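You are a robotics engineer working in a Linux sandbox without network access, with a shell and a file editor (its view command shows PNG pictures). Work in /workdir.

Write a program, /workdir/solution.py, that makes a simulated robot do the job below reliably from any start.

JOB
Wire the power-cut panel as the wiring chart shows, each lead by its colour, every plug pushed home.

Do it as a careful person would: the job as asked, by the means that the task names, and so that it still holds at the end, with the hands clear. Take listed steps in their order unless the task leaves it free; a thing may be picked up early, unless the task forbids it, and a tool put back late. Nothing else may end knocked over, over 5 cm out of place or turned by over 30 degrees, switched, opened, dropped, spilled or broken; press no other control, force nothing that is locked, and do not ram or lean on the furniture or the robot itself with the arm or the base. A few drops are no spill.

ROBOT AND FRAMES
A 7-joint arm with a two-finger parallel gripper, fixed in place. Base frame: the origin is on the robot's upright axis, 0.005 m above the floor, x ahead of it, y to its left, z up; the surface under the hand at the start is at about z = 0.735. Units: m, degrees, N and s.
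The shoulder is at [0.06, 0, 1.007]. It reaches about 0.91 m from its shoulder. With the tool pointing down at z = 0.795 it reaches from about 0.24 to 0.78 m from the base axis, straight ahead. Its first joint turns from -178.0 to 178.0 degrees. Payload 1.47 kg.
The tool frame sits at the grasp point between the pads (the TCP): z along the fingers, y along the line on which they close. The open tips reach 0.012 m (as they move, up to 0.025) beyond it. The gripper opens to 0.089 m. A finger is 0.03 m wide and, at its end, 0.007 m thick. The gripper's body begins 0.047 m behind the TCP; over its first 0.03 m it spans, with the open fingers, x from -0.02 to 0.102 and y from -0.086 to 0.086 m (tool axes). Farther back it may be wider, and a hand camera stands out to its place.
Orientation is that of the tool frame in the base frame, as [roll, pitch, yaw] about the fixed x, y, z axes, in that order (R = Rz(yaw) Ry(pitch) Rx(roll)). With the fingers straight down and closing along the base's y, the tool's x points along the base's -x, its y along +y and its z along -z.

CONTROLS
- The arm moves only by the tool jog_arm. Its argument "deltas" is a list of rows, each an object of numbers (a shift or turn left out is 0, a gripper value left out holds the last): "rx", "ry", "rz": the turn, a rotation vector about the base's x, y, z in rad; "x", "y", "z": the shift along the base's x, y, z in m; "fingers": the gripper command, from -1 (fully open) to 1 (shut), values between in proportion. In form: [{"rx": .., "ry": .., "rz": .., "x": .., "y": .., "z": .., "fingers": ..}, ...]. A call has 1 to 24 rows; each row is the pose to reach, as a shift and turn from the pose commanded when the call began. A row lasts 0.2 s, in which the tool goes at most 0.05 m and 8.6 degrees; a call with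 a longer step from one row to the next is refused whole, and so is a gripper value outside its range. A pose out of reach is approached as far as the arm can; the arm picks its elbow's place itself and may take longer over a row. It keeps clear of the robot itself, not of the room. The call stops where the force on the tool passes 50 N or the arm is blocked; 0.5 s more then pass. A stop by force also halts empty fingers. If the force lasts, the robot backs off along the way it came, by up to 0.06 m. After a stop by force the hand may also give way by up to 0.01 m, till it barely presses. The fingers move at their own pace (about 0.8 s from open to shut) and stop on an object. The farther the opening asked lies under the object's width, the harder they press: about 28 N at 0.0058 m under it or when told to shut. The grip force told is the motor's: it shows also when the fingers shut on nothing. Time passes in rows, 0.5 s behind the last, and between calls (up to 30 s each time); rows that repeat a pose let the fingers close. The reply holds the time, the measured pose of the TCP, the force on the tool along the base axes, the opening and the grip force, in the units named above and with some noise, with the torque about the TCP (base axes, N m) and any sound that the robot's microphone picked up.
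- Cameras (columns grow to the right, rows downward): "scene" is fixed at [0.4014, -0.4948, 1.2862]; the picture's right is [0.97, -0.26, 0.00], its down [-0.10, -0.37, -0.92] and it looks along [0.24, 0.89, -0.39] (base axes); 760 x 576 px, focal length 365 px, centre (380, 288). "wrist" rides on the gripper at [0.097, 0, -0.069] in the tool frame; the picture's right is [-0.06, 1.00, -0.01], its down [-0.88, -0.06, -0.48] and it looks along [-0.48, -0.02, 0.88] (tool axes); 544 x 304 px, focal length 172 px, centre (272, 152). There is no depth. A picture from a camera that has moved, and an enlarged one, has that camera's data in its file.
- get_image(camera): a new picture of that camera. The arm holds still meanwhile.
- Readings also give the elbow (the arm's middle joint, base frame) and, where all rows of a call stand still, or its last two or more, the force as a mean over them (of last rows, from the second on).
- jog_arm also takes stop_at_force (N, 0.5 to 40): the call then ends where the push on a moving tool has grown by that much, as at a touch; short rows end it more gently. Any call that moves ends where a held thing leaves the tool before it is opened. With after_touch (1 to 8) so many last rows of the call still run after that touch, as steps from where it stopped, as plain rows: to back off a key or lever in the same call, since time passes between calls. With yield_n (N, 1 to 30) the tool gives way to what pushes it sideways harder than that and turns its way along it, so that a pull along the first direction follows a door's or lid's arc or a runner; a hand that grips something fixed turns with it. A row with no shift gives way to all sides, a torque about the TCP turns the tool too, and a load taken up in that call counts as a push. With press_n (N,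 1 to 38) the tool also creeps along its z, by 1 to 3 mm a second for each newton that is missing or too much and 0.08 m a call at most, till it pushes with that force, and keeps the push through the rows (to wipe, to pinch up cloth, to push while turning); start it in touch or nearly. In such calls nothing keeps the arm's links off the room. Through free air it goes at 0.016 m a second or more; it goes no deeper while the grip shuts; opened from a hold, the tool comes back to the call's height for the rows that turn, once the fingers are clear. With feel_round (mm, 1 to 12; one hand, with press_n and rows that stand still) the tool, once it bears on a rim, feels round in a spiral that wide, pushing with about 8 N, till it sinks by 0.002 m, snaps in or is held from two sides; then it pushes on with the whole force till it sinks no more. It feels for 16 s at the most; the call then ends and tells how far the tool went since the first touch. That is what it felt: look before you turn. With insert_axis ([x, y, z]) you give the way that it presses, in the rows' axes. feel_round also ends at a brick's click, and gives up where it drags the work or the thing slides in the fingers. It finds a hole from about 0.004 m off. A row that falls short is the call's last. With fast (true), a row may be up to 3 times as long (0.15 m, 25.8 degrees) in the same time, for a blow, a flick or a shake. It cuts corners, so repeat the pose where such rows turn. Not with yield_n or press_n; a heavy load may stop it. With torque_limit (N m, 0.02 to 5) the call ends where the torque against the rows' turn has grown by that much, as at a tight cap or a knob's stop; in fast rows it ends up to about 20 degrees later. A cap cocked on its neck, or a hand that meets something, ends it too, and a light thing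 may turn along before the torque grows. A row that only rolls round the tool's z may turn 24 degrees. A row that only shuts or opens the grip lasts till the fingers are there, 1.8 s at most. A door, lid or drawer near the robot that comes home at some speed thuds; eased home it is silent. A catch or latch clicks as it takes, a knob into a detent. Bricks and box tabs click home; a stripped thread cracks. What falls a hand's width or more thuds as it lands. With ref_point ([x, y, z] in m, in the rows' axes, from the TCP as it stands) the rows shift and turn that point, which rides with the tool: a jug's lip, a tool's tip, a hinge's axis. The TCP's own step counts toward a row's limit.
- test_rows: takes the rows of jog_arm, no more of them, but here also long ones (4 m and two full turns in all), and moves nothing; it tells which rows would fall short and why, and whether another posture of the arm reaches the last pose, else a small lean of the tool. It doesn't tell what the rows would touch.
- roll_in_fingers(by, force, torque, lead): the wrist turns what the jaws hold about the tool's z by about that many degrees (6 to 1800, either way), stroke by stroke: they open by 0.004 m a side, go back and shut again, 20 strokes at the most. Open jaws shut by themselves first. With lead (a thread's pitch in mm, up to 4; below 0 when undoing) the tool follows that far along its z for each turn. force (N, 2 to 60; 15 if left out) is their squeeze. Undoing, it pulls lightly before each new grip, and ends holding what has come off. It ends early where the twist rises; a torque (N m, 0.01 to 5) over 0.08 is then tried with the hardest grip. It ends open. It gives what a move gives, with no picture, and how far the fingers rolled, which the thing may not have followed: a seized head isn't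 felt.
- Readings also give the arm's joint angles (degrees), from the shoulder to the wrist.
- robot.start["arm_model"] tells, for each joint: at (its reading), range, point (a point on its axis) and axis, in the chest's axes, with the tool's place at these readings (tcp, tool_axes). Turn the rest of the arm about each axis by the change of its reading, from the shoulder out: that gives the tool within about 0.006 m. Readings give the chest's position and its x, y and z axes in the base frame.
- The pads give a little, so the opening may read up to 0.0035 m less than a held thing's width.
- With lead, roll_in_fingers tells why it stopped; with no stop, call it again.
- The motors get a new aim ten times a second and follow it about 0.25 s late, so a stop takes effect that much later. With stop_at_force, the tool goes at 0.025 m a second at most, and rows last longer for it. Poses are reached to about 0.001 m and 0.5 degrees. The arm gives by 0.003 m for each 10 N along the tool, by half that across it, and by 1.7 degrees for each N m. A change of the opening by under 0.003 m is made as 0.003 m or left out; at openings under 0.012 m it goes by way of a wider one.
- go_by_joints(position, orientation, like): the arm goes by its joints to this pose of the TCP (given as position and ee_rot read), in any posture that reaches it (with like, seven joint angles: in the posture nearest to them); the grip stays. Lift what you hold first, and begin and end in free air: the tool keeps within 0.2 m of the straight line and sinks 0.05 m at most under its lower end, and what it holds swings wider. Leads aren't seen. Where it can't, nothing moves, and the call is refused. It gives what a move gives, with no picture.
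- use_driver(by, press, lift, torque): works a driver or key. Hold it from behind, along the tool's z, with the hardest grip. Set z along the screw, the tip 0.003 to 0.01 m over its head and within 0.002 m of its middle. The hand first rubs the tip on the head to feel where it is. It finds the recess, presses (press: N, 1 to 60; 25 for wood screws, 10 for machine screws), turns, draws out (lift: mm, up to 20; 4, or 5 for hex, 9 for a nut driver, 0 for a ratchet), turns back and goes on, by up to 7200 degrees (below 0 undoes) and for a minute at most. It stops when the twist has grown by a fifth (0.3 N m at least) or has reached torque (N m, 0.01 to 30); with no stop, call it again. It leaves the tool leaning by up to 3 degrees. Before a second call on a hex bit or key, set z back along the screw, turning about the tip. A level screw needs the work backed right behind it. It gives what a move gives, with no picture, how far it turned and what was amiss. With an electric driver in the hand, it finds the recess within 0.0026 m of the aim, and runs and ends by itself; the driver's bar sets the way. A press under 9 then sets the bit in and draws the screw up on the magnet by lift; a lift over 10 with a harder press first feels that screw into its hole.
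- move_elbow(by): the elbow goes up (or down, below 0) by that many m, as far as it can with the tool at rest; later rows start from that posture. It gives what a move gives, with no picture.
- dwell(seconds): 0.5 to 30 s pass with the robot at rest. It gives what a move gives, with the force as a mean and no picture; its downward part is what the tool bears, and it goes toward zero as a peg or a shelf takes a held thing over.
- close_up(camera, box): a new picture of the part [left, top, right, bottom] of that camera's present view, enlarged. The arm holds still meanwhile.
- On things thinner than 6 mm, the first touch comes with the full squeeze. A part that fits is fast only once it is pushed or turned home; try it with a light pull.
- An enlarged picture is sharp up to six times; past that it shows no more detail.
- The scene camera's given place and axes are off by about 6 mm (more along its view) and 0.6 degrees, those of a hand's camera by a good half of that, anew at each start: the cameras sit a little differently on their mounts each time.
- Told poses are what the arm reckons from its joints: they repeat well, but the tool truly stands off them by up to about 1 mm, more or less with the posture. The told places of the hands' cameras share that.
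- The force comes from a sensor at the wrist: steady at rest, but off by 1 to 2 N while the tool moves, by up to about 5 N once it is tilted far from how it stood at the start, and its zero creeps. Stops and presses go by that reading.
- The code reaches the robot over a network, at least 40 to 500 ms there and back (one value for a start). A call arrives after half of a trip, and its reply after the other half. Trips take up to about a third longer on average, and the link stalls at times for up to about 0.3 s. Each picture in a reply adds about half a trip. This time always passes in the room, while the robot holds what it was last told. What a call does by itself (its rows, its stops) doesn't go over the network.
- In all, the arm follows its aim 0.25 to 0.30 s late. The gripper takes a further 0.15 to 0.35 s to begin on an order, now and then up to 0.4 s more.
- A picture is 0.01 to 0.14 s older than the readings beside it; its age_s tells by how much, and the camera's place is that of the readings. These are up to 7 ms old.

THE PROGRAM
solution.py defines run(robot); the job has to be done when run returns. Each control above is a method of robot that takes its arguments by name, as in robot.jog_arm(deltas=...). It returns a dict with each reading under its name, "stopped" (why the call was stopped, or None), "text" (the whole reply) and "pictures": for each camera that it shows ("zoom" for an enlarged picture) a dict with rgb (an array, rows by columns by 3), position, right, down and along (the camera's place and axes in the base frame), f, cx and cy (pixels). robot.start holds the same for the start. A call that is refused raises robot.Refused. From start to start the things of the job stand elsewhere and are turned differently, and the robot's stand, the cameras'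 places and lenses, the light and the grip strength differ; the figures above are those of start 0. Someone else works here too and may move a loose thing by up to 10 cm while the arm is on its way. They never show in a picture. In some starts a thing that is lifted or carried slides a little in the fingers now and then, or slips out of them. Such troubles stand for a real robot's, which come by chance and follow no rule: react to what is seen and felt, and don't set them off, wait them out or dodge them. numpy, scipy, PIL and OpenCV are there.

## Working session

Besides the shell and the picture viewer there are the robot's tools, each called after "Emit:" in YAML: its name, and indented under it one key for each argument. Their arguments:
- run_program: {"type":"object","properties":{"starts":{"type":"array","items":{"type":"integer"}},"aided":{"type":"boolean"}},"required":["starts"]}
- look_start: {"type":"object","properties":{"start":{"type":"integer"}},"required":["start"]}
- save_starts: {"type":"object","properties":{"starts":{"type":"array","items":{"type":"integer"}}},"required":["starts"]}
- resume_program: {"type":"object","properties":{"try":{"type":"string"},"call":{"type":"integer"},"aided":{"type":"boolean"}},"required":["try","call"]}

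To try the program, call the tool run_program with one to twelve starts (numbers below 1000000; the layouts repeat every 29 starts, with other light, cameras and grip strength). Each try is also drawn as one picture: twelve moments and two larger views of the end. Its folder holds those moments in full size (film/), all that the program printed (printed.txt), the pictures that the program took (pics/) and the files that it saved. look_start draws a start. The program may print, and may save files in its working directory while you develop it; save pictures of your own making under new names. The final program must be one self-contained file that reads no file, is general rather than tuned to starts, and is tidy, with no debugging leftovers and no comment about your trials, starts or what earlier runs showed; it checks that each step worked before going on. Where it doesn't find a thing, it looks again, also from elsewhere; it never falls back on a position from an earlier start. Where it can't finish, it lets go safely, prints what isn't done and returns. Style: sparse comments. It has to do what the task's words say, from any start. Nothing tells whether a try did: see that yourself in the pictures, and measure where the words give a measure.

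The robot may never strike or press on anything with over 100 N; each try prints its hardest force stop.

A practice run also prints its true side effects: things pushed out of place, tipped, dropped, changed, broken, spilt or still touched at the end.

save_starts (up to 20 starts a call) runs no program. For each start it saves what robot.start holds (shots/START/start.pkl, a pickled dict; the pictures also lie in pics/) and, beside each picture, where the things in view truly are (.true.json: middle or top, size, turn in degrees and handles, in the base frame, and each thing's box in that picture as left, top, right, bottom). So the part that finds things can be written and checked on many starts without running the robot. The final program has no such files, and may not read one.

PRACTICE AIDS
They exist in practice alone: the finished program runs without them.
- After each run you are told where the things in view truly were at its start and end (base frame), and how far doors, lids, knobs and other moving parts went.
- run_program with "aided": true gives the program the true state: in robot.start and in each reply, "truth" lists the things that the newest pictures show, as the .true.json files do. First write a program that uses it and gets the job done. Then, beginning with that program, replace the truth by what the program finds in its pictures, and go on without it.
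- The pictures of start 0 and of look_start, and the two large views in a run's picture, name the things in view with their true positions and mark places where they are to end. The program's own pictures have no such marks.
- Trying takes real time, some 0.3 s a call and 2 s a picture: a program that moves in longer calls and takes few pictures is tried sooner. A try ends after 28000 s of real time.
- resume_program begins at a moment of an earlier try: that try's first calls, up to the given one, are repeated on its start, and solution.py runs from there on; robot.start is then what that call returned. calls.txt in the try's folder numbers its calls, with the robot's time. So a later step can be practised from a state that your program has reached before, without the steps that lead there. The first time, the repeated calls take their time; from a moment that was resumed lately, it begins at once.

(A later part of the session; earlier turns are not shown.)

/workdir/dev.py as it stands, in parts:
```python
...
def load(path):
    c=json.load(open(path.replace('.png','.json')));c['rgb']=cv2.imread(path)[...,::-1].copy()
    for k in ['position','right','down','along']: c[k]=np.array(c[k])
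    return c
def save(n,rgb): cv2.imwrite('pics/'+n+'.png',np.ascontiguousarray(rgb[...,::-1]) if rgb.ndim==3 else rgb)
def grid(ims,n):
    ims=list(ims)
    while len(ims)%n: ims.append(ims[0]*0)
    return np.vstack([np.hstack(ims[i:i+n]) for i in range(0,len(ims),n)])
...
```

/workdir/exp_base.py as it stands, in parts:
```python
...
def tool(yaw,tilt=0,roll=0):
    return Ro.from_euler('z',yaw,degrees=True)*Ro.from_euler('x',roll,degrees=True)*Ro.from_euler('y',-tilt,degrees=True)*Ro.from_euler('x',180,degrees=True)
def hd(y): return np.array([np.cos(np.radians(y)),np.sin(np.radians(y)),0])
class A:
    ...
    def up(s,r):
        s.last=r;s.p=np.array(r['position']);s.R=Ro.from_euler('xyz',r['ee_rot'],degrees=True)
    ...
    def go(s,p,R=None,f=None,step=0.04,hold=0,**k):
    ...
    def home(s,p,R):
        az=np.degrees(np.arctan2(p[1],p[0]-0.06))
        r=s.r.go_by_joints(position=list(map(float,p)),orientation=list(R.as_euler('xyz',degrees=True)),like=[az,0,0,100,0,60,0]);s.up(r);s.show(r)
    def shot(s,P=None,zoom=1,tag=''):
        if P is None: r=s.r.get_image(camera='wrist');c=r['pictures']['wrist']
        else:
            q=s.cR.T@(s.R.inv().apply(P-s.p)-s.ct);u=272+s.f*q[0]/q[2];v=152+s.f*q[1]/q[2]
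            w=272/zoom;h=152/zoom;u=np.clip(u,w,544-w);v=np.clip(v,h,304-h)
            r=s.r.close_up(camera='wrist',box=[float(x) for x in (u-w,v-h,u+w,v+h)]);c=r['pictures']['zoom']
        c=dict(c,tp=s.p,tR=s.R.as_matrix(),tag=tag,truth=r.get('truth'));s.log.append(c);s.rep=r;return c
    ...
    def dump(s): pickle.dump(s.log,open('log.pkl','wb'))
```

View /workdir/pics/m1.png

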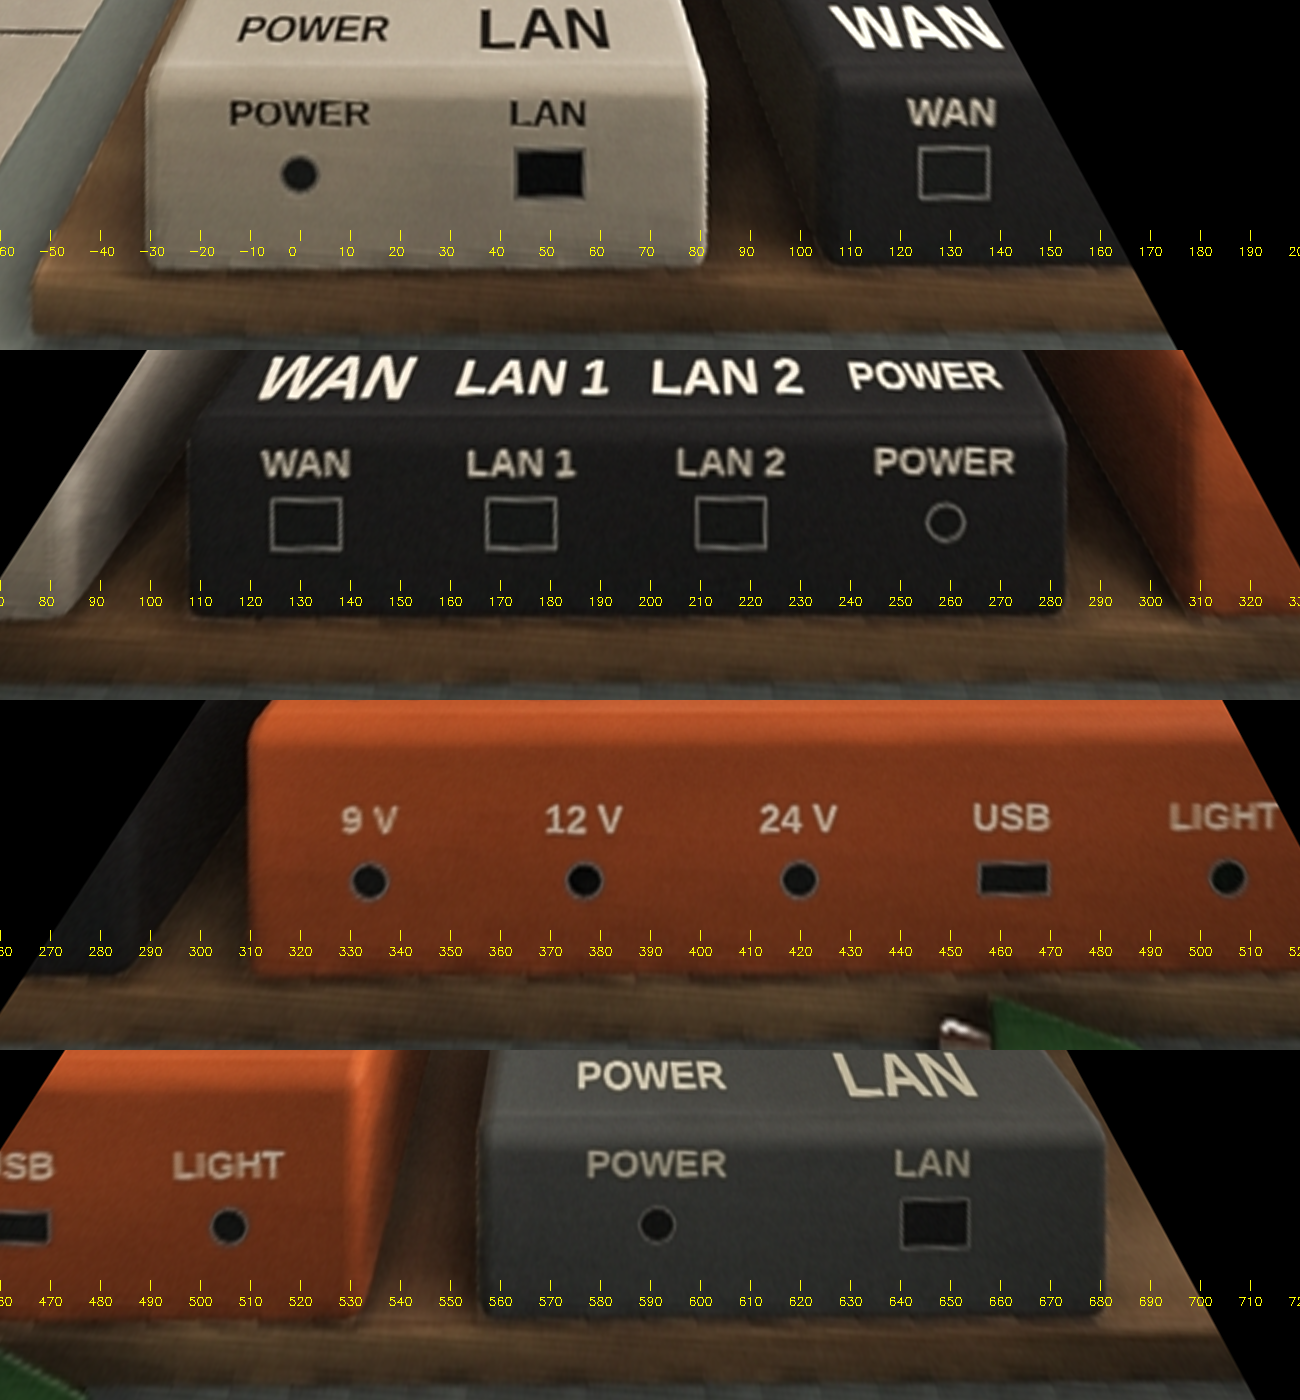

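View /workdir/pics/m2.png

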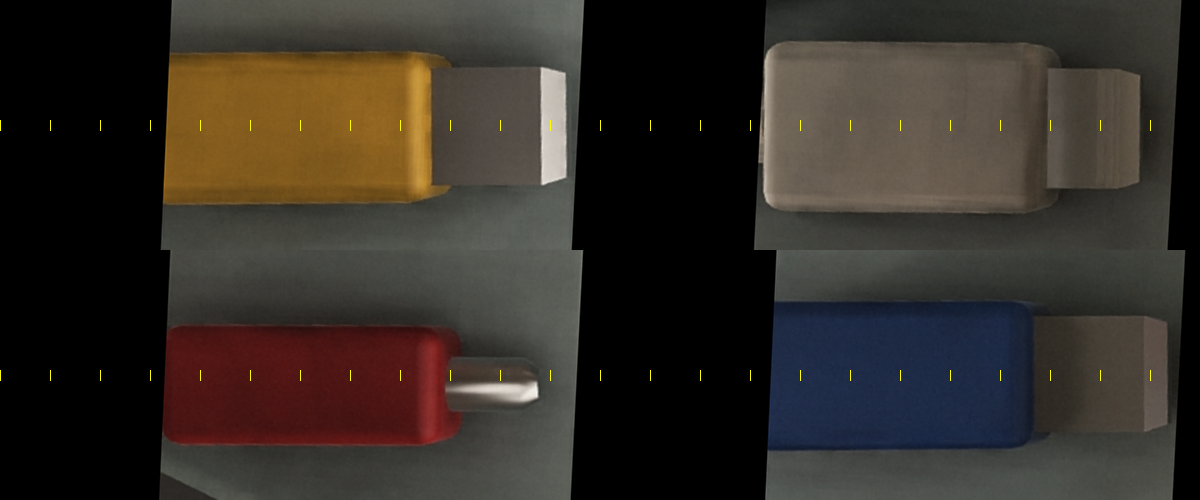

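```bash
cd /workdir && cat >> exp_base.py <<'E'
S0=np.array([0.0874,0.6678,0.7695]);U=hd(-32.3);N=hd(57.7);NY=57.7
SX=np.array([0,50,131,174,216,259,334,377,420,463,506,591,647])/1000
def brief(r,ref):
    p=np.array(r['position'])-ref;F=np.array(r.get('mean force',r['wrist_force']))
    extra=[l for l in r['text'].split('\n') if not l.startswith(('chest','elbow','joint','t:','position','ee_rot','wrist_f','mean f','torque','opening','grip_f'))]
    print('p %.1f %.1f %.1f F %.1f %.1f %.1f o %.1f g %.0f'%(p@U*1e3,p@N*1e3,p[2]*1e3,F@U,F@N,F[2],r['opening']*1e3,r['grip_force']),extra or '')
E
cat exp_base.py > solution.py; cat >> solution.py <<'E'
def run(robot):
    a=A(robot);T=10
    a.home(S0+U*0.3-N*0.15+Z*0.2,tool(NY,T))
    a.go(np.array([0.33,0.33,0.78]),tool(NY,T),f=0.6,hold=4)
    a.go(a.p-Z*0.025,step=0.001,stop_at_force=2)
    a.go(a.p,hold=3)
    for i in range(4): a.go(a.p+Z*0.0005,hold=3)
    a.go(a.p+Z*0.1)
    for P,yaw,tip,w,si in [([0.272,0.442,0.7415],-23,0.013,0.015,2),([0.413,0.236,0.741],-6,0.010,0.012,6),([0.416,0.345,0.74],129,0.009,0.017,9)]:
        a.show=lambda r:None
        P=np.array(P)-hd(yaw)*(tip-0.01)/2
        R=tool(yaw,T);g=P-hd(yaw)*0.0075;g[2]=0.735+0.0272+0.002
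        a.go(g+Z*0.1,R,f=1-2*(w+0.012)/0.0888)
        a.go(g+Z*0.02,R,hold=2);a.go(g,R,step=0.005,hold=2)
        a.shot(P,5,tag='g')
        brief(a.go(g,R,f=1,hold=6),g);a.shot(P,5,tag='g')
        h=a.R.inv().apply(P-a.p);h[1]=0
        brief(a.go(g+Z*0.04,R,step=0.01),g)
        R=tool(NY,T);S=S0+U*SX[si];E=S-N*0.014-R.apply(h)
        brief(a.go(E-N*0.08+Z*0.01,R,step=0.015),E)
        brief(a.go(E-N*(tip+0.004),R,step=0.01,hold=2),E);a.shot(a.p+a.R.apply(h),5,tag='g')
        print(a.last['joint angles'])
        for i in range(30):
            r=robot.jog_arm(deltas=[dict(x=N[0]*0.001,y=N[1]*0.001)]*3);a.up(r);brief(r,E)
            if abs(np.array(r['mean force'])@N)>30:break
        a.shot(a.p+a.R.apply(h),5,tag='g')
        for i in range(4):
            r=robot.jog_arm(deltas=[dict(x=-N[0]*0.0013,y=-N[1]*0.0013)]*3);a.up(r);brief(r,E)
        brief(a.go(a.p,f=1-2*(w+0.012)/0.0888,hold=5),E)
        a.shot(a.p+a.R.apply(h),5,tag='g')
        a.go(a.p+Z*0.05);a.go(a.p+Z*0.05-N*0.1);a.shot(S,3,tag='g')
    a.go(S0+U*0.3-N*0.12+Z*0.2,tool(NY,25));a.shot()
    a.dump()
E
```

```text
(no output)
```

Emit:
run_program:
  starts: [0]
  aided: true

```text
start 0: the program ran to its end; ended at 219 s after 161 calls; force stops 0; side effects: none; picture: runs/005_start0/film.png
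truly, at the start (base frame, m): red lead middle [0.22, 0.38, 0.737]; red plug middle [0.02, 0.503, 0.741], turned 79.0 degrees; red plug middle [0.413, 0.236, 0.741], turned -96.0 degrees; black lead middle [0.228, 0.505, 0.738]; black plug middle [0.121, 0.615, 0.741], turned 24.0 degrees; black plug middle [0.376, 0.454, 0.741], turned -101.0 degrees; yellow lead middle [0.149, 0.528, 0.738]; yellow plug middle [0.011, 0.586, 0.741], turned 75.0 degrees; yellow plug middle [0.272, 0.442, 0.741], turned -113.0 degrees; blue lead middle [0.44, 0.307, 0.738]; blue plug middle [0.156, 0.449, 0.742], turned 63.0 degrees; blue plug middle [0.682, 0.119, 0.741], turned -157.0 degrees; white lead middle [0.527, 0.295, 0.739]; white plug middle [0.416, 0.345, 0.74], turned 39.0 degrees; white plug middle [0.655, 0.258, 0.742], turned -107.0 degrees; green lead middle [0.617, 0.277, 0.739]
truly, at the end (base frame, m): red lead middle [0.22, 0.425, 0.743]; red plug middle [0.019, 0.504, 0.741], turned 81.0 degrees; red plug middle [0.362, 0.478, 0.769], turned -32.0 degrees; black lead middle [0.228, 0.505, 0.738]; black plug middle [0.121, 0.615, 0.741], turned 24.0 degrees; black plug middle [0.376, 0.454, 0.741], turned -101.0 degrees; yellow lead middle [0.061, 0.569, 0.756]; yellow plug middle [-0.071, 0.626, 0.72], turned 52.0 degrees; yellow plug middle [0.19, 0.588, 0.769], turned -32.0 degrees; blue lead middle [0.442, 0.307, 0.738]; blue plug middle [0.157, 0.448, 0.742], turned 63.0 degrees; blue plug middle [0.683, 0.118, 0.741], turned -158.0 degrees; white lead middle [0.505, 0.31, 0.751]; white plug middle [0.471, 0.409, 0.769], turned -32.0 degrees; white plug middle [0.618, 0.262, 0.741], turned -93.0 degrees; green lead middle [0.616, 0.276, 0.739]
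.0 g 28 
p -0.6 -0.5 -0.2 F 0.2 -17.0 7.4 o 12.0 g 28 ['heard: snap']
p -0.6 -0.5 -0.2 F 0.6 -17.2 7.9 o 12.0 g 28 
p -0.7 1.1 -0.4 F 0.1 -17.1 7.7 o 12.0 g 28 
p -0.7 1.1 -0.4 F 0.1 -20.3 9.2 o 12.0 g 28 
p -0.7 1.1 -0.4 F 0.1 -20.5 9.2 o 12.0 g 27 
p -0.7 1.1 -0.4 F 0.5 -22.9 10.2 o 12.0 g 28 
p -0.7 1.2 -0.4 F 0.9 -25.1 11.0 o 12.0 g 28 
p -0.7 1.3 -0.5 F 0.1 -28.0 12.2 o 12.0 g 28 
p -0.7 1.4 -0.6 F 0.5 -30.1 12.9 o 12.0 g 28 
p -0.7 1.4 -0.7 F 0.2 -28.3 12.1 o 12.0 g 28 
p -0.7 1.4 -0.8 F 0.5 -23.3 10.1 o 12.0 g 28 
p -0.6 1.4 -0.8 F 0.1 -20.5 9.0 o 12.0 g 28 
p -0.7 1.3 -0.8 F 0.7 -17.2 7.7 o 12.0 g 28 
p -0.7 1.3 -0.8 F -0.1 -0.1 0.2 o 24.0 g 0 
p 0.0 -1.1 1.8 F -1.1 -4.6 8.9 o 16.8 g 28 
p -0.4 0.8 36.1 F -0.2 -0.0 0.1 o 16.8 g 28 
p -0.6 -79.7 9.9 F -0.2 -0.2 -0.5 o 17.2 g 28 
p 0.2 -13.6 0.0 F -0.2 0.1 -0.1 o 17.2 g 28 
[40.7, 25.2, 3.2, 117.3, 2.1, 27.9, -15.8]
p 0.0 -12.8 0.1 F -0.4 -0.2 0.0 o 17.2 g 28 
p 0.7 -11.2 -0.1 F -0.4 -0.0 0.1 o 17.2 g 28 
p 0.3 -10.4 -0.3 F -0.4 -0.2 0.0 o 17.2 g 28 
p -0.0 -9.5 -0.4 F -0.5 -0.3 -0.2 o 17.2 g 28 
p 0.6 -8.4 0.6 F -0.3 -0.2 -0.2 o 17.2 g 27 
p 0.2 -7.3 0.2 F -0.3 -0.0 -0.5 o 17.2 g 28 
p 0.2 -6.9 -0.4 F -0.3 -0.7 -0.7 o 17.2 g 27 
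p 0.3 -6.2 -0.4 F -0.8 -2.8 -0.1 o 17.2 g 27 
p 0.3 -6.2 -0.4 F -1.2 -4.3 0.9 o 17.2 g 28 
p 0.3 -6.1 0.1 F -1.1 -6.1 1.8 o 17.2 g 28 
p -0.2 -4.9 -0.2 F -0.9 -5.6 1.6 o 17.2 g 28 
p -0.3 -4.6 -0.1 F -0.8 -7.4 2.7 o 17.2 g 28 
p -0.2 -4.5 -0.1 F -1.8 -8.9 3.5 o 17.2 g 28 
p -0.3 -4.0 0.1 F -1.9 -10.3 3.9 o 17.2 g 28 
p -0.4 -3.1 0.0 F -1.8 -10.4 3.8 o 17.2 g 28 
p -0.5 -2.7 0.0 F -1.7 -12.2 4.5 o 17.2 g 28 
p -0.5 -2.6 0.0 F -1.9 -13.7 5.1 o 17.2 g 28 
p -0.4 -1.7 0.2 F -2.5 -14.5 5.3 o 17.2 g 28 
p -0.3 -1.5 0.3 F -2.8 -16.4 6.3 o 17.2 g 28 
p -0.4 1.3 0.2 F -2.3 -14.0 4.8 o 17.2 g 28 ['heard: snap']
p -0.4 2.3 -0.1 F -1.8 -10.9 3.6 o 17.2 g 28 
p -0.4 2.3 -0.1 F -1.8 -13.2 4.6 o 17.2 g 28 
p -0.3 2.3 -0.1 F -2.8 -16.3 6.0 o 17.2 g 28 
p -0.3 2.4 0.0 F -2.7 -18.1 6.8 o 17.2 g 28 
p -0.3 2.4 0.0 F -2.7 -18.4 6.9 o 17.2 g 28 
p -0.3 2.4 0.0 F -2.6 -20.5 7.8 o 17.2 g 28 
p -0.2 2.5 0.1 F -3.7 -23.6 9.2 o 17.2 g 28 
p -0.3 2.5 0.1 F -3.7 -25.9 10.2 o 17.2 g 28 
p -0.2 2.6 0.1 F -3.6 -28.0 11.0 o 17.2 g 28 
p -0.3 2.7 0.0 F -3.5 -30.0 12.0 o 17.2 g 27 
p -0.3 2.7 0.0 F -3.6 -28.1 11.2 o 17.2 g 28 
p -0.3 2.7 -0.1 F -3.6 -26.0 10.3 o 17.2 g 27 
p -0.3 2.5 -0.1 F -2.7 -20.7 7.8 o 17.2 g 28 
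p -0.3 2.5 -0.2 F -2.8 -18.4 6.9 o 17.2 g 28 
p -0.3 2.5 -0.1 F -0.3 -0.1 -0.3 o 28.8 g 0
```

```bash
cd /workdir && head -72 runs/005_start0/printed.txt | cut -c1-260; python3 - <<'E'
from dev import *
L=pickle.load(open('runs/005_start0/log.pkl','rb'))
save('m1',grid([c['rgb'] for c in L[:6]+L[8:12]+L[15:16]+L[-1:]],3))
E
```

```text
t: 3.5 | position: [0.2609, 0.3807, 0.9697] | ee_rot: [-179.9, -10.1, 57.7] | wrist_force: [-0.1, -0.1, 0.2] | torque: [0.01, -0.03, 0.0] | opening: 0.0888 | grip_force: 0.0 | joint angles: [59.6, -14.5, 2.7, 134.6, 0.0, 49.9, 4.5]
t: 6.2 | position: [0.3295, 0.3293, 0.7802] | ee_rot: [179.9, -9.8, 57.8] | wrist_force: [0.0, -0.4, 0.0] | mean force: [0.18, -0.01, -0.15] | torque: [0.05, -0.01, 0.0] | opening: 0.018 | grip_force: 0.1 | joint angles: [52.6, 8.5, -1.7, 146.7, 5.1, 15.0, -11
t: 10.4 | position: [0.3299, 0.3299, 0.7631] | ee_rot: [179.9, -9.8, 57.8] | wrist_force: [0.0, 0.0, 0.1] | torque: [0.01, -0.02, 0.0] | opening: 0.018 | grip_force: 0.1 | joint angles: [55.8, 11.8, -4.2, 146.4, 8.7, 12.1, -14.4] | stopped in row 18: the force
t: 12.0 | position: [0.3299, 0.3298, 0.7631] | ee_rot: [179.9, -9.8, 57.8] | wrist_force: [0.1, 0.0, -0.3] | mean force: [0.0, 0.05, -0.04] | torque: [0.0, -0.01, 0.0] | opening: 0.018 | grip_force: 0.0 | joint angles: [55.8, 11.8, -4.3, 146.5, 8.7, 12.1, -14.
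t: 13.4 | position: [0.3299, 0.3298, 0.7631] | ee_rot: [179.9, -9.8, 57.8] | wrist_force: [-0.2, 0.0, -0.1] | mean force: [0.0, 0.05, -0.07] | torque: [0.0, -0.04, -0.01] | opening: 0.018 | grip_force: 0.0 | joint angles: [55.8, 11.8, -4.3, 146.5, 8.7, 12.1, -
t: 14.9 | position: [0.3299, 0.3298, 0.7643] | ee_rot: [179.9, -9.8, 57.8] | wrist_force: [-0.1, -0.2, -0.2] | mean force: [-0.15, 0.12, -0.11] | torque: [0.03, -0.03, -0.01] | opening: 0.018 | grip_force: 0.0 | joint angles: [55.9, 11.6, -4.3, 146.5, 8.6, 12.
t: 16.4 | position: [0.3299, 0.3298, 0.7643] | ee_rot: [179.9, -9.8, 57.8] | wrist_force: [-0.2, 0.2, 0.0] | mean force: [-0.15, 0.14, -0.12] | torque: [-0.03, -0.04, -0.02] | opening: 0.018 | grip_force: 0.0 | joint angles: [55.9, 11.6, -4.3, 146.5, 8.6, 12.3
t: 17.9 | position: [0.33, 0.3299, 0.7651] | ee_rot: [179.9, -9.8, 57.8] | wrist_force: [-0.4, 0.1, 0.0] | mean force: [-0.34, 0.22, -0.03] | torque: [-0.02, -0.08, -0.03] | opening: 0.018 | grip_force: 0.1 | joint angles: [55.9, 11.4, -4.4, 146.5, 8.5, 12.4, 
t: 19.1 | position: [0.3298, 0.3302, 0.8656] | ee_rot: [179.9, -9.9, 57.8] | wrist_force: [0.1, -0.1, 0.0] | torque: [0.01, 0.0, -0.01] | opening: 0.018 | grip_force: 0.0 | joint angles: [56.3, -5.1, -5.9, 144.1, 1.2, 31.1, -8.5]
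p -0.2 -0.0 -0.1 F 0.1 -0.0 -0.2 o 14.8 g 28 
p 0.4 0.4 39.8 F -0.1 -0.1 -0.4 o 14.8 g 27 
p 0.1 -80.5 10.8 F 0.0 -0.2 -0.5 o 15.2 g 28 
p 0.0 -16.3 -0.5 F -0.3 -0.1 -0.2 o 15.2 g 28 
[62.4, 30.0, 17.5, 111.3, -23.6, 32.4, 38.6]
p -0.4 -15.5 -0.7 F -0.2 -0.1 -0.1 o 15.2 g 27 
p -0.5 -14.7 -0.6 F -0.2 -0.1 -0.2 o 15.2 g 28 
p 0.1 -13.6 -0.6 F -0.1 -0.2 -0.2 o 15.2 g 28 
p -0.3 -12.4 -0.8 F -0.2 -0.2 -0.3 o 15.2 g 28 
p -0.3 -12.4 -0.8 F -0.3 -0.2 -0.2 o 15.2 g 29 
p -0.6 -11.4 -0.5 F 0.2 -0.7 0.4 o 15.2 g 28 
p -0.8 -10.9 -0.5 F 0.4 -1.6 0.5 o 15.2 g 28 
p -0.5 -10.3 -0.5 F -0.3 -2.7 0.3 o 15.2 g 28 
p -0.8 -9.4 -0.3 F 0.2 -3.9 1.0 o 14.8 g 28 
p -0.9 -9.0 -0.3 F 0.4 -4.7 1.3 o 14.8 g 27 
p -0.8 -7.2 -0.6 F 0.4 -4.2 0.7 o 14.8 g 28 
p -0.8 -6.6 -0.5 F 0.3 -4.9 1.1 o 14.8 g 28 
p -0.8 -6.6 -0.5 F 0.7 -6.2 1.6 o 14.8 g 28 
p -0.9 -6.0 -0.3 F 0.4 -7.5 2.2 o 14.8 g 28 
p -0.9 -5.9 -0.2 F 0.6 -8.7 2.8 o 14.8 g 28 
p -1.0 -5.4 -0.2 F 1.2 -10.0 3.4 o 14.8 g 28 
p -1.0 -5.5 -0.3 F 1.5 -11.0 3.9 o 14.8 g 28 
p -1.1 -4.9 -0.3 F 1.9 -11.7 4.6 o 14.8 g 28 
p -1.1 -3.9 -0.1 F 2.3 -13.4 5.4 o 14.8 g 28 
p -1.1 -3.9 0.0 F 2.7 -14.9 6.1 o 14.8 g 28 
p -1.0 -3.8 0.0 F 2.7 -17.3 7.1 o 14.8 g 27 
p -1.1 0.2 -0.2 F 2.1 -11.5 4.7 o 14.8 g 28 ['heard: snap']
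p -1.1 0.2 -0.2 F 2.3 -13.1 4.7 o 14.8 g 28 
p -1.1 0.3 -0.2 F 3.0 -15.2 5.5 o 14.8 g 28 
p -1.1 0.3 -0.2 F 3.1 -15.6 5.7 o 14.8 g 28 
p -1.0 0.3 -0.1 F 3.0 -18.2 6.6 o 14.8 g 28 
p -1.0 0.3 -0.1 F 3.9 -20.6 7.7 o 14.8 g 28 
p -1.1 0.4 -0.1 F 4.7 -22.8 8.7 o 14.8 g 28 
p -1.1 0.4 -0.1 F 4.4 -24.8 9.6 o 14.8 g 27 
p -1.2 0.6 -0.2 F 5.0 -26.7 10.6 o 14.8 g 28 
p -1.1 0.6 -0.3 F 4.4 -24.8 9.7 o 14.8 g 28 
p -1.1 0.6 -0.4 F 4.1 -21.0 8.1 o 14.8 g 28 
p -1.1 0.6 -0.4 F 3.0 -18.1 6.7 o 14.8 g 28 
p -1.1 0.4 -0.5 F 3.1 -15.6 5.7 o 14.8 g 28 
p -1.0 0.5 -0.4 F -0.0 -0.2 -0.0 o 26.8 g 0 
p -0.3 0.6 -0.1 F -0.1 -0.1 -0.0 o 12.0 g 28 
p -0.6 -0.5 40.4 F 0.2 0.1 -0.3 o 12.0 g 28 
p 0.7 -79.9 10.3 F -0.2 -0.1 -0.5 o 12.0 g 28 
p -0.1 -14.1 -0.3 F -0.2 -0.1 -0.1 o 12.0 g 28 
[38.7, 24.5, 18.8, 120.9, -16.1, 26.4, 11.3]
p -0.6 -13.0 -0.1 F -0.2 -0.3 -0.1 o 12.0 g 27 
p 0.3 -12.0 -0.3 F -0.1 -0.4 -0.1 o 12.0 g 28 
p -0.2 -10.9 -0.3 F -0.2 -0.3 0.0 o 12.0 g 28 
p -0.3 -10.1 -0.5 F -0.2 -0.1 0.0 o 12.0 g 28 
p -0.6 -8.9 -0.4 F -0.2 -0.0 -0.1 o 12.0 g 28 
p -0.4 -8.3 -0.4 F -0.7 -1.0 -0.2 o 12.0 g 29 
p -0.5 -8.2 -0.4 F -0.2 -2.4 0.4 o 12.0 g 28 
p -0.4 -7.9 -0.4 F -0.9 -3.3 0.6 o 12.0 g 28 
p -0.3 -7.1 -0.4 F -0.7 -4.6 1.3 o 12.0 g 28 
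p -0.4 -6.9 -0.4 F -0.7 -5.5 1.7 o 12.0 g 28 
p -0.3 -6.3 -0.5 F -0.2 -6.8 2.2 o 12.0 g 28 
p -0.2 -6.0 -0.5 F -0.2 -7.5 2.6 o 12.0 g 28 
p -0.4 -5.5 -0.5 F 0.1 -8.9 3.4 o 12.0 g 28 
p -0.3 -4.9 -0.5 F -0.4 -11.9 4.8 o 12.0 g 28 
p -0.6 -4.7 -0.4 F -0.5 -12.8 5.2 o 12.0 g 28 
p -0.6 -4.2 -0.4 F -0.1 -14.6 6.0 o 12.0 g 28 
p -0.5 -4.2 -0.4 F -0.0 -15.5 6.3 o 12.0 g 28 
p -0.5 -3.9 -0.0 F 0.4 -17.0 7.2 o 12.0 g 28 
```

View /workdir/pics/m1.png

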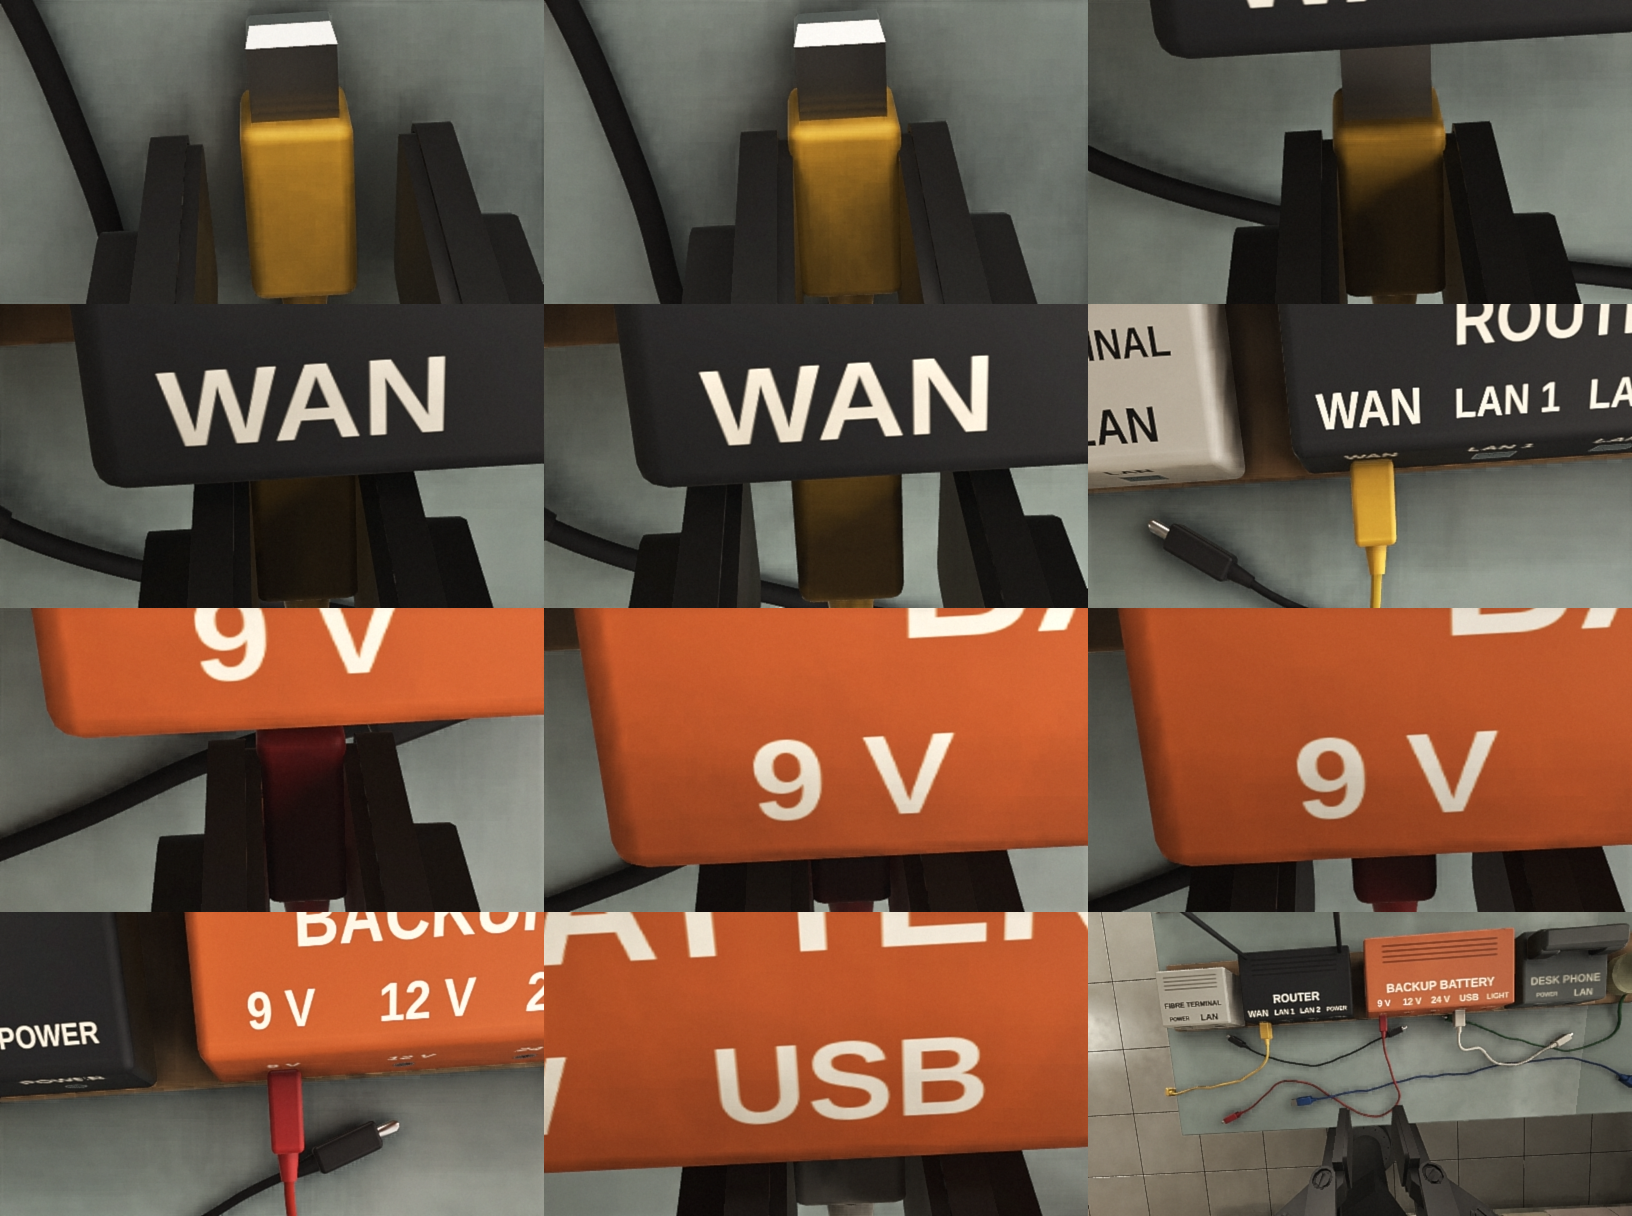

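```bash
cd /workdir && cat >> exp_base.py <<'E'
def fw(w): return float(1-2*w/0.0888)
def pick(a,P,yaw,w,T=10,clear=0.002):
    P=np.array(P);R=tool(yaw,T);g=P-hd(yaw)*0.0075;g[2]=0.735+0.0272+clear
    a.go(g+Z*0.1,R,f=fw(w+0.012))
    a.go(g+Z*0.02,R,hold=2);a.go(g,R,step=0.005,hold=2)
    brief(a.go(g,R,f=1,hold=6),g)
    h=a.R.inv().apply(P-a.p);h[1]=0
    a.go(g+Z*0.04,R,step=0.01)
    return h
def probe(a,h,si,tip,du,dz,dyaw=0,dt=0,roll=0,T=10):
    R=tool(NY+dyaw,T+dt,roll);S=S0+U*SX[si];ax=tool(0,T).inv().apply([1,0,0])
    E=S-R.apply(h+ax*(0.014+tip))
    a.go(E-N*0.004+U*du+Z*dz,R,step=0.01,hold=1);a.go(E-N*0.003+U*du+Z*dz,R,step=0.01,hold=1);p=a.p-E
    r=a.r.jog_arm(deltas=[dict(x=N[0]*0.002*min(i+1,6),y=N[1]*0.002*min(i+1,6)) for i in range(8)]);a.up(r)
    print('du %.1f dz %.1f'%(p@U*1e3,p[2]*1e3),dyaw,dt,roll,end=' -> ');brief(r,E)
    r=a.r.jog_arm(deltas=[dict(x=-N[0]*0.005*(i+1),y=-N[1]*0.005*(i+1)) for i in range(3)]);a.up(r)
E
cat exp_base.py > solution.py; cat >> solution.py <<'E'
def run(robot):
    a=A(robot);T=10;a.show=lambda r:None
    a.home(S0+U*0.3-N*0.15+Z*0.2,tool(NY,T))
    for P,yaw,tip,w,si in [([0.011,0.586,0.7415],165,0.013,0.015,1),([0.413,0.236,0.741],-6,0.010,0.012,6)]:
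        P=np.array(P)-hd(yaw)*(tip-0.01)/2
        h=pick(a,P,yaw,w)
        R=tool(NY,T);S=S0+U*SX[si];E=S-N*0.014-R.apply(h)
        a.go(E-N*0.06+Z*0.01,R,step=0.015);a.shot(a.p+a.R.apply(h),5,tag='g')
        for du,dz in [(0,0),(1,0),(2,0),(3,0),(-1,0),(-2,0),(-3,0),(0,1),(0,2),(0,3),(0,-1),(0,-2),(0,-3)]:
            probe(a,h,si,tip,du/1000,dz/1000)
        for k in [dict(dyaw=5),dict(dyaw=10),dict(dt=5),dict(dt=10),dict(roll=5),dict(roll=10),{}]:
            probe(a,h,si,tip,0,0,**k)
        a.go(E-N*0.06+Z*0.01,R,step=0.015);a.shot(a.p+a.R.apply(h),5,tag='g')
        a.go(E-N*(tip+0.002)+Z*0.003+U*0.002,R,step=0.015,hold=2)
        r=robot.jog_arm(deltas=[{}]*6,press_n=25,feel_round=5,insert_axis=list(N));a.up(r);brief(r,E);print(r['t'])
        r=robot.jog_arm(deltas=[{}]*3);a.up(r);brief(r,E)
        for i in range(8):
            r=robot.jog_arm(deltas=[dict(x=-N[0]*0.002,y=-N[1]*0.002)]*3);a.up(r);brief(r,E)
            if np.array(r['mean force'])@N>3:break
        a.go(a.p,f=fw(w+0.012),hold=5);a.go(a.p+Z*0.06)
    a.dump()
E
```

```text
(no output)
```

Emit:
run_program:
  starts: [0]
  aided: true

```text
start 0: the program ran to its end; ended at 312 s after 196 calls; force stops 0; side effects: none; picture: runs/006_start0/film.png
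truly, at the start (base frame, m): red lead middle [0.22, 0.38, 0.737]; red plug middle [0.02, 0.503, 0.741], turned 79.0 degrees; red plug middle [0.413, 0.236, 0.741], turned -96.0 degrees; black lead middle [0.228, 0.505, 0.738]; black plug middle [0.121, 0.615, 0.741], turned 24.0 degrees; black plug middle [0.376, 0.454, 0.741], turned -101.0 degrees; yellow lead middle [0.149, 0.528, 0.738]; yellow plug middle [0.011, 0.586, 0.741], turned 75.0 degrees; yellow plug middle [0.272, 0.442, 0.741], turned -113.0 degrees; blue lead middle [0.44, 0.307, 0.738]; blue plug middle [0.156, 0.449, 0.742], turned 63.0 degrees; blue plug middle [0.682, 0.119, 0.741], turned -157.0 degrees; white lead middle [0.527, 0.295, 0.739]; white plug middle [0.416, 0.345, 0.74], turned 39.0 degrees; white plug middle [0.655, 0.258, 0.742], turned -107.0 degrees; green lead middle [0.617, 0.277, 0.739]
truly, at the end (base frame, m): red lead middle [0.221, 0.421, 0.744]; red plug middle [0.02, 0.503, 0.741], turned 79.0 degrees; red plug middle [0.359, 0.474, 0.77], turned -32.0 degrees; black lead middle [0.228, 0.505, 0.738]; black plug middle [0.121, 0.615, 0.741], turned 24.0 degrees; black plug middle [0.376, 0.454, 0.741], turned -101.0 degrees; yellow lead middle [0.151, 0.502, 0.751]; yellow plug middle [0.119, 0.626, 0.77], turned -32.0 degrees; yellow plug middle [0.275, 0.438, 0.741], turned -86.0 degrees; blue lead middle [0.44, 0.307, 0.738]; blue plug middle [0.156, 0.449, 0.742], turned 62.0 degrees; blue plug middle [0.682, 0.119, 0.741], turned -157.0 degrees; white lead middle [0.527, 0.295, 0.739]; white plug middle [0.416, 0.345, 0.74], turned 39.0 degrees; white plug middle [0.655, 0.258, 0.742], turned -107.0 degrees; green lead middle [0.617, 0.277, 0.739]
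-17.4 8.4 o 14.8 g 28 
du -0.3 dz 0.3 0 5 0 -> p -1.0 7.0 1.0 F 0.3 -6.6 4.1 o 14.8 g 28 
du -0.1 dz 0.2 0 10 0 -> p -1.0 2.1 0.1 F 3.9 -16.3 7.1 o 14.8 g 28 
du -0.2 dz -0.0 0 0 5 -> p -0.7 3.6 1.0 F 3.0 -13.1 6.5 o 14.8 g 28 
du 0.3 dz 1.0 0 0 10 -> p -0.6 3.0 1.0 F 2.2 -11.4 5.0 o 14.8 g 28 
du 0.3 dz -0.4 0 0 0 -> p -1.0 7.2 1.1 F 0.3 -4.6 2.8 o 14.8 g 28 
p -1.0 -3.6 1.8 F 0.2 -8.6 1.1 o 14.8 g 28 ['the tool went since the first touch: [0.0027, 0.0086, 0.0001]', 'stopped in row 6: it sank and bears again, or is held from two sides; the commanded pose is now the measured one']
143.4
p -1.0 -3.6 1.8 F -0.6 -0.8 -0.6 o 14.8 g 28 
p -1.0 -3.7 1.7 F -1.4 2.1 -1.1 o 14.8 g 28 
p -1.0 -3.9 1.6 F -2.4 6.9 -3.0 o 14.8 g 28 
p 0.2 -0.7 -0.3 F -0.1 0.0 -0.0 o 12.0 g 28 
du 0.6 dz 1.0 0 0 0 -> p -0.6 4.8 -0.1 F -1.2 -9.5 2.6 o 12.0 g 28 
du 1.6 dz -0.5 0 0 0 -> p -0.7 4.8 -0.2 F -2.4 -9.9 4.4 o 12.0 g 28 
du 1.8 dz 0.2 0 0 0 -> p -0.3 4.7 0.0 F -3.1 -9.4 4.6 o 12.0 g 28 
du 2.9 dz 0.3 0 0 0 -> p 2.4 1.7 -1.0 F -1.1 -16.3 5.9 o 12.0 g 28 
du -1.4 dz -0.2 0 0 0 -> p -0.9 4.7 0.2 F 0.4 -9.7 4.3 o 12.0 g 28 
du -1.8 dz 1.1 0 0 0 -> p -0.9 4.0 -0.1 F 1.5 -9.5 3.0 o 12.0 g 28 
du -3.1 dz -0.1 0 0 0 -> p -1.0 5.1 0.1 F 1.6 -11.5 5.0 o 12.0 g 28 
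du 0.7 dz 0.8 0 0 0 -> p -0.5 4.6 0.0 F -1.6 -9.3 2.9 o 12.0 g 28 
du 0.6 dz 1.8 0 0 0 -> p -0.5 4.7 0.5 F -1.5 -8.9 1.2 o 12.0 g 28 
du -0.5 dz 2.1 0 0 0 -> p -0.4 4.4 1.0 F -1.1 -8.3 0.9 o 12.0 g 28 
du 0.6 dz -1.4 0 0 0 -> p -0.1 2.7 -0.9 F -0.4 -14.9 7.0 o 12.0 g 28 
du -0.2 dz -1.9 0 0 0 -> p -0.3 1.9 -2.0 F -0.4 -16.9 7.6 o 12.0 g 28 
du 0.2 dz -3.5 0 0 0 -> p 0.2 1.7 -5.6 F -0.1 -14.6 4.1 o 12.0 g 28 
du -0.3 dz 0.0 5 0 0 -> p -0.8 5.1 0.5 F -1.4 -11.8 7.0 o 12.0 g 28 
du 0.0 dz -0.5 10 0 0 -> p -0.6 4.2 0.3 F -1.9 -13.1 6.3 o 12.0 g 28 
du -1.2 dz -0.9 0 5 0 -> p -0.7 4.9 0.5 F -0.2 -11.0 6.6 o 12.0 g 28 
du 0.3 dz -0.0 0 10 0 -> p -0.7 3.6 0.3 F -1.2 -10.8 5.2 o 12.0 g 28 
du 0.5 dz -0.4 0 0 5 -> p -0.7 5.3 0.5 F -1.0 -10.8 5.3 o 12.0 g 28 
du 0.0 dz -0.2 0 0 10 -> p -0.4 5.2 -0.0 F -1.1 -11.0 5.5 o 12.0 g 28 
du -0.0 dz -0.2 0 0 0 -> p -0.5 4.8 0.4 F -1.1 -9.4 4.5 o 12.0 g 28 
p -1.5 -3.4 0.8 F -0.8 -7.6 -0.5 o 12.0 g 28 ['the tool went since the first touch: [0.0004, 0.0037, 0.0008]']
301.8
p -1.5 -3.4 0.8 F -3.3 -10.6 -5.9 o 12.0 g 28 
p -1.4 -3.4 0.8 F -3.7 -8.6 -6.8 o 12.0 g 28 
p -1.5 -3.5 0.6 F -3.3 -3.6 -9.2 o 12.0 g 28 
p -1.5 -3.7 0.5 F -2.9 1.5 -11.5 o 12.0 g 28 
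p -1.4 -3.7 0.5 F -3.3 7.2 -15.0 o 12.0 g 28
```

```bash
cd /workdir && head -16 runs/006_start0/printed.txt | cut -c1-260
```

```text
p -0.1 0.4 0.3 F 0.1 0.4 0.6 o 15.2 g 28 
du -0.3 dz 0.1 0 0 0 -> p -0.7 7.0 -0.2 F -0.1 -5.2 1.4 o 15.2 g 28 
du 1.0 dz -0.1 0 0 0 -> p -0.8 7.1 -0.0 F -0.7 -5.2 1.3 o 15.2 g 28 
du 2.3 dz 0.7 0 0 0 -> p 1.1 1.2 -1.5 F 2.3 -17.1 5.1 o 14.8 g 28 
du 2.5 dz -0.7 0 0 0 -> p 1.5 1.0 -2.1 F 2.8 -16.5 4.4 o 14.8 g 28 
du -1.2 dz 0.5 0 0 0 -> p -1.3 7.5 0.1 F 1.8 -5.9 2.0 o 14.8 g 28 
du -1.4 dz 0.3 0 0 0 -> p -1.2 7.1 -0.0 F 2.0 -5.4 1.8 o 14.8 g 28 
du -3.3 dz 0.1 0 0 0 -> p -5.2 1.2 -1.3 F 2.1 -15.3 4.3 o 14.8 g 28 
du 0.1 dz 0.9 0 0 0 -> p -0.6 6.3 -0.0 F -0.5 -4.3 0.1 o 14.8 g 28 
du 0.2 dz 2.0 0 0 0 -> p -0.7 7.0 0.4 F 0.1 -5.1 -0.1 o 14.8 g 28 
du 0.1 dz 2.5 0 0 0 -> p -0.7 6.5 1.3 F -0.2 -6.0 -1.1 o 14.8 g 28 
du 0.6 dz -1.2 0 0 0 -> p 0.1 1.5 -1.3 F 4.0 -16.9 7.2 o 14.8 g 28 
du 0.3 dz -2.4 0 0 0 -> p -1.6 1.1 -3.0 F 2.0 -15.3 4.7 o 14.8 g 28 
du -0.1 dz -3.3 0 0 0 -> p -0.8 1.1 -4.3 F 2.3 -16.3 4.6 o 14.8 g 28 
du 0.2 dz -0.5 5 0 0 -> p -0.8 2.3 0.1 F 2.8 -14.7 6.6 o 14.8 g 28 
du 0.2 dz -0.5 10 0 0 -> p -0.4 2.2 0.1 F 3.1 -17.4 8.4 o 14.8 g 28 
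```

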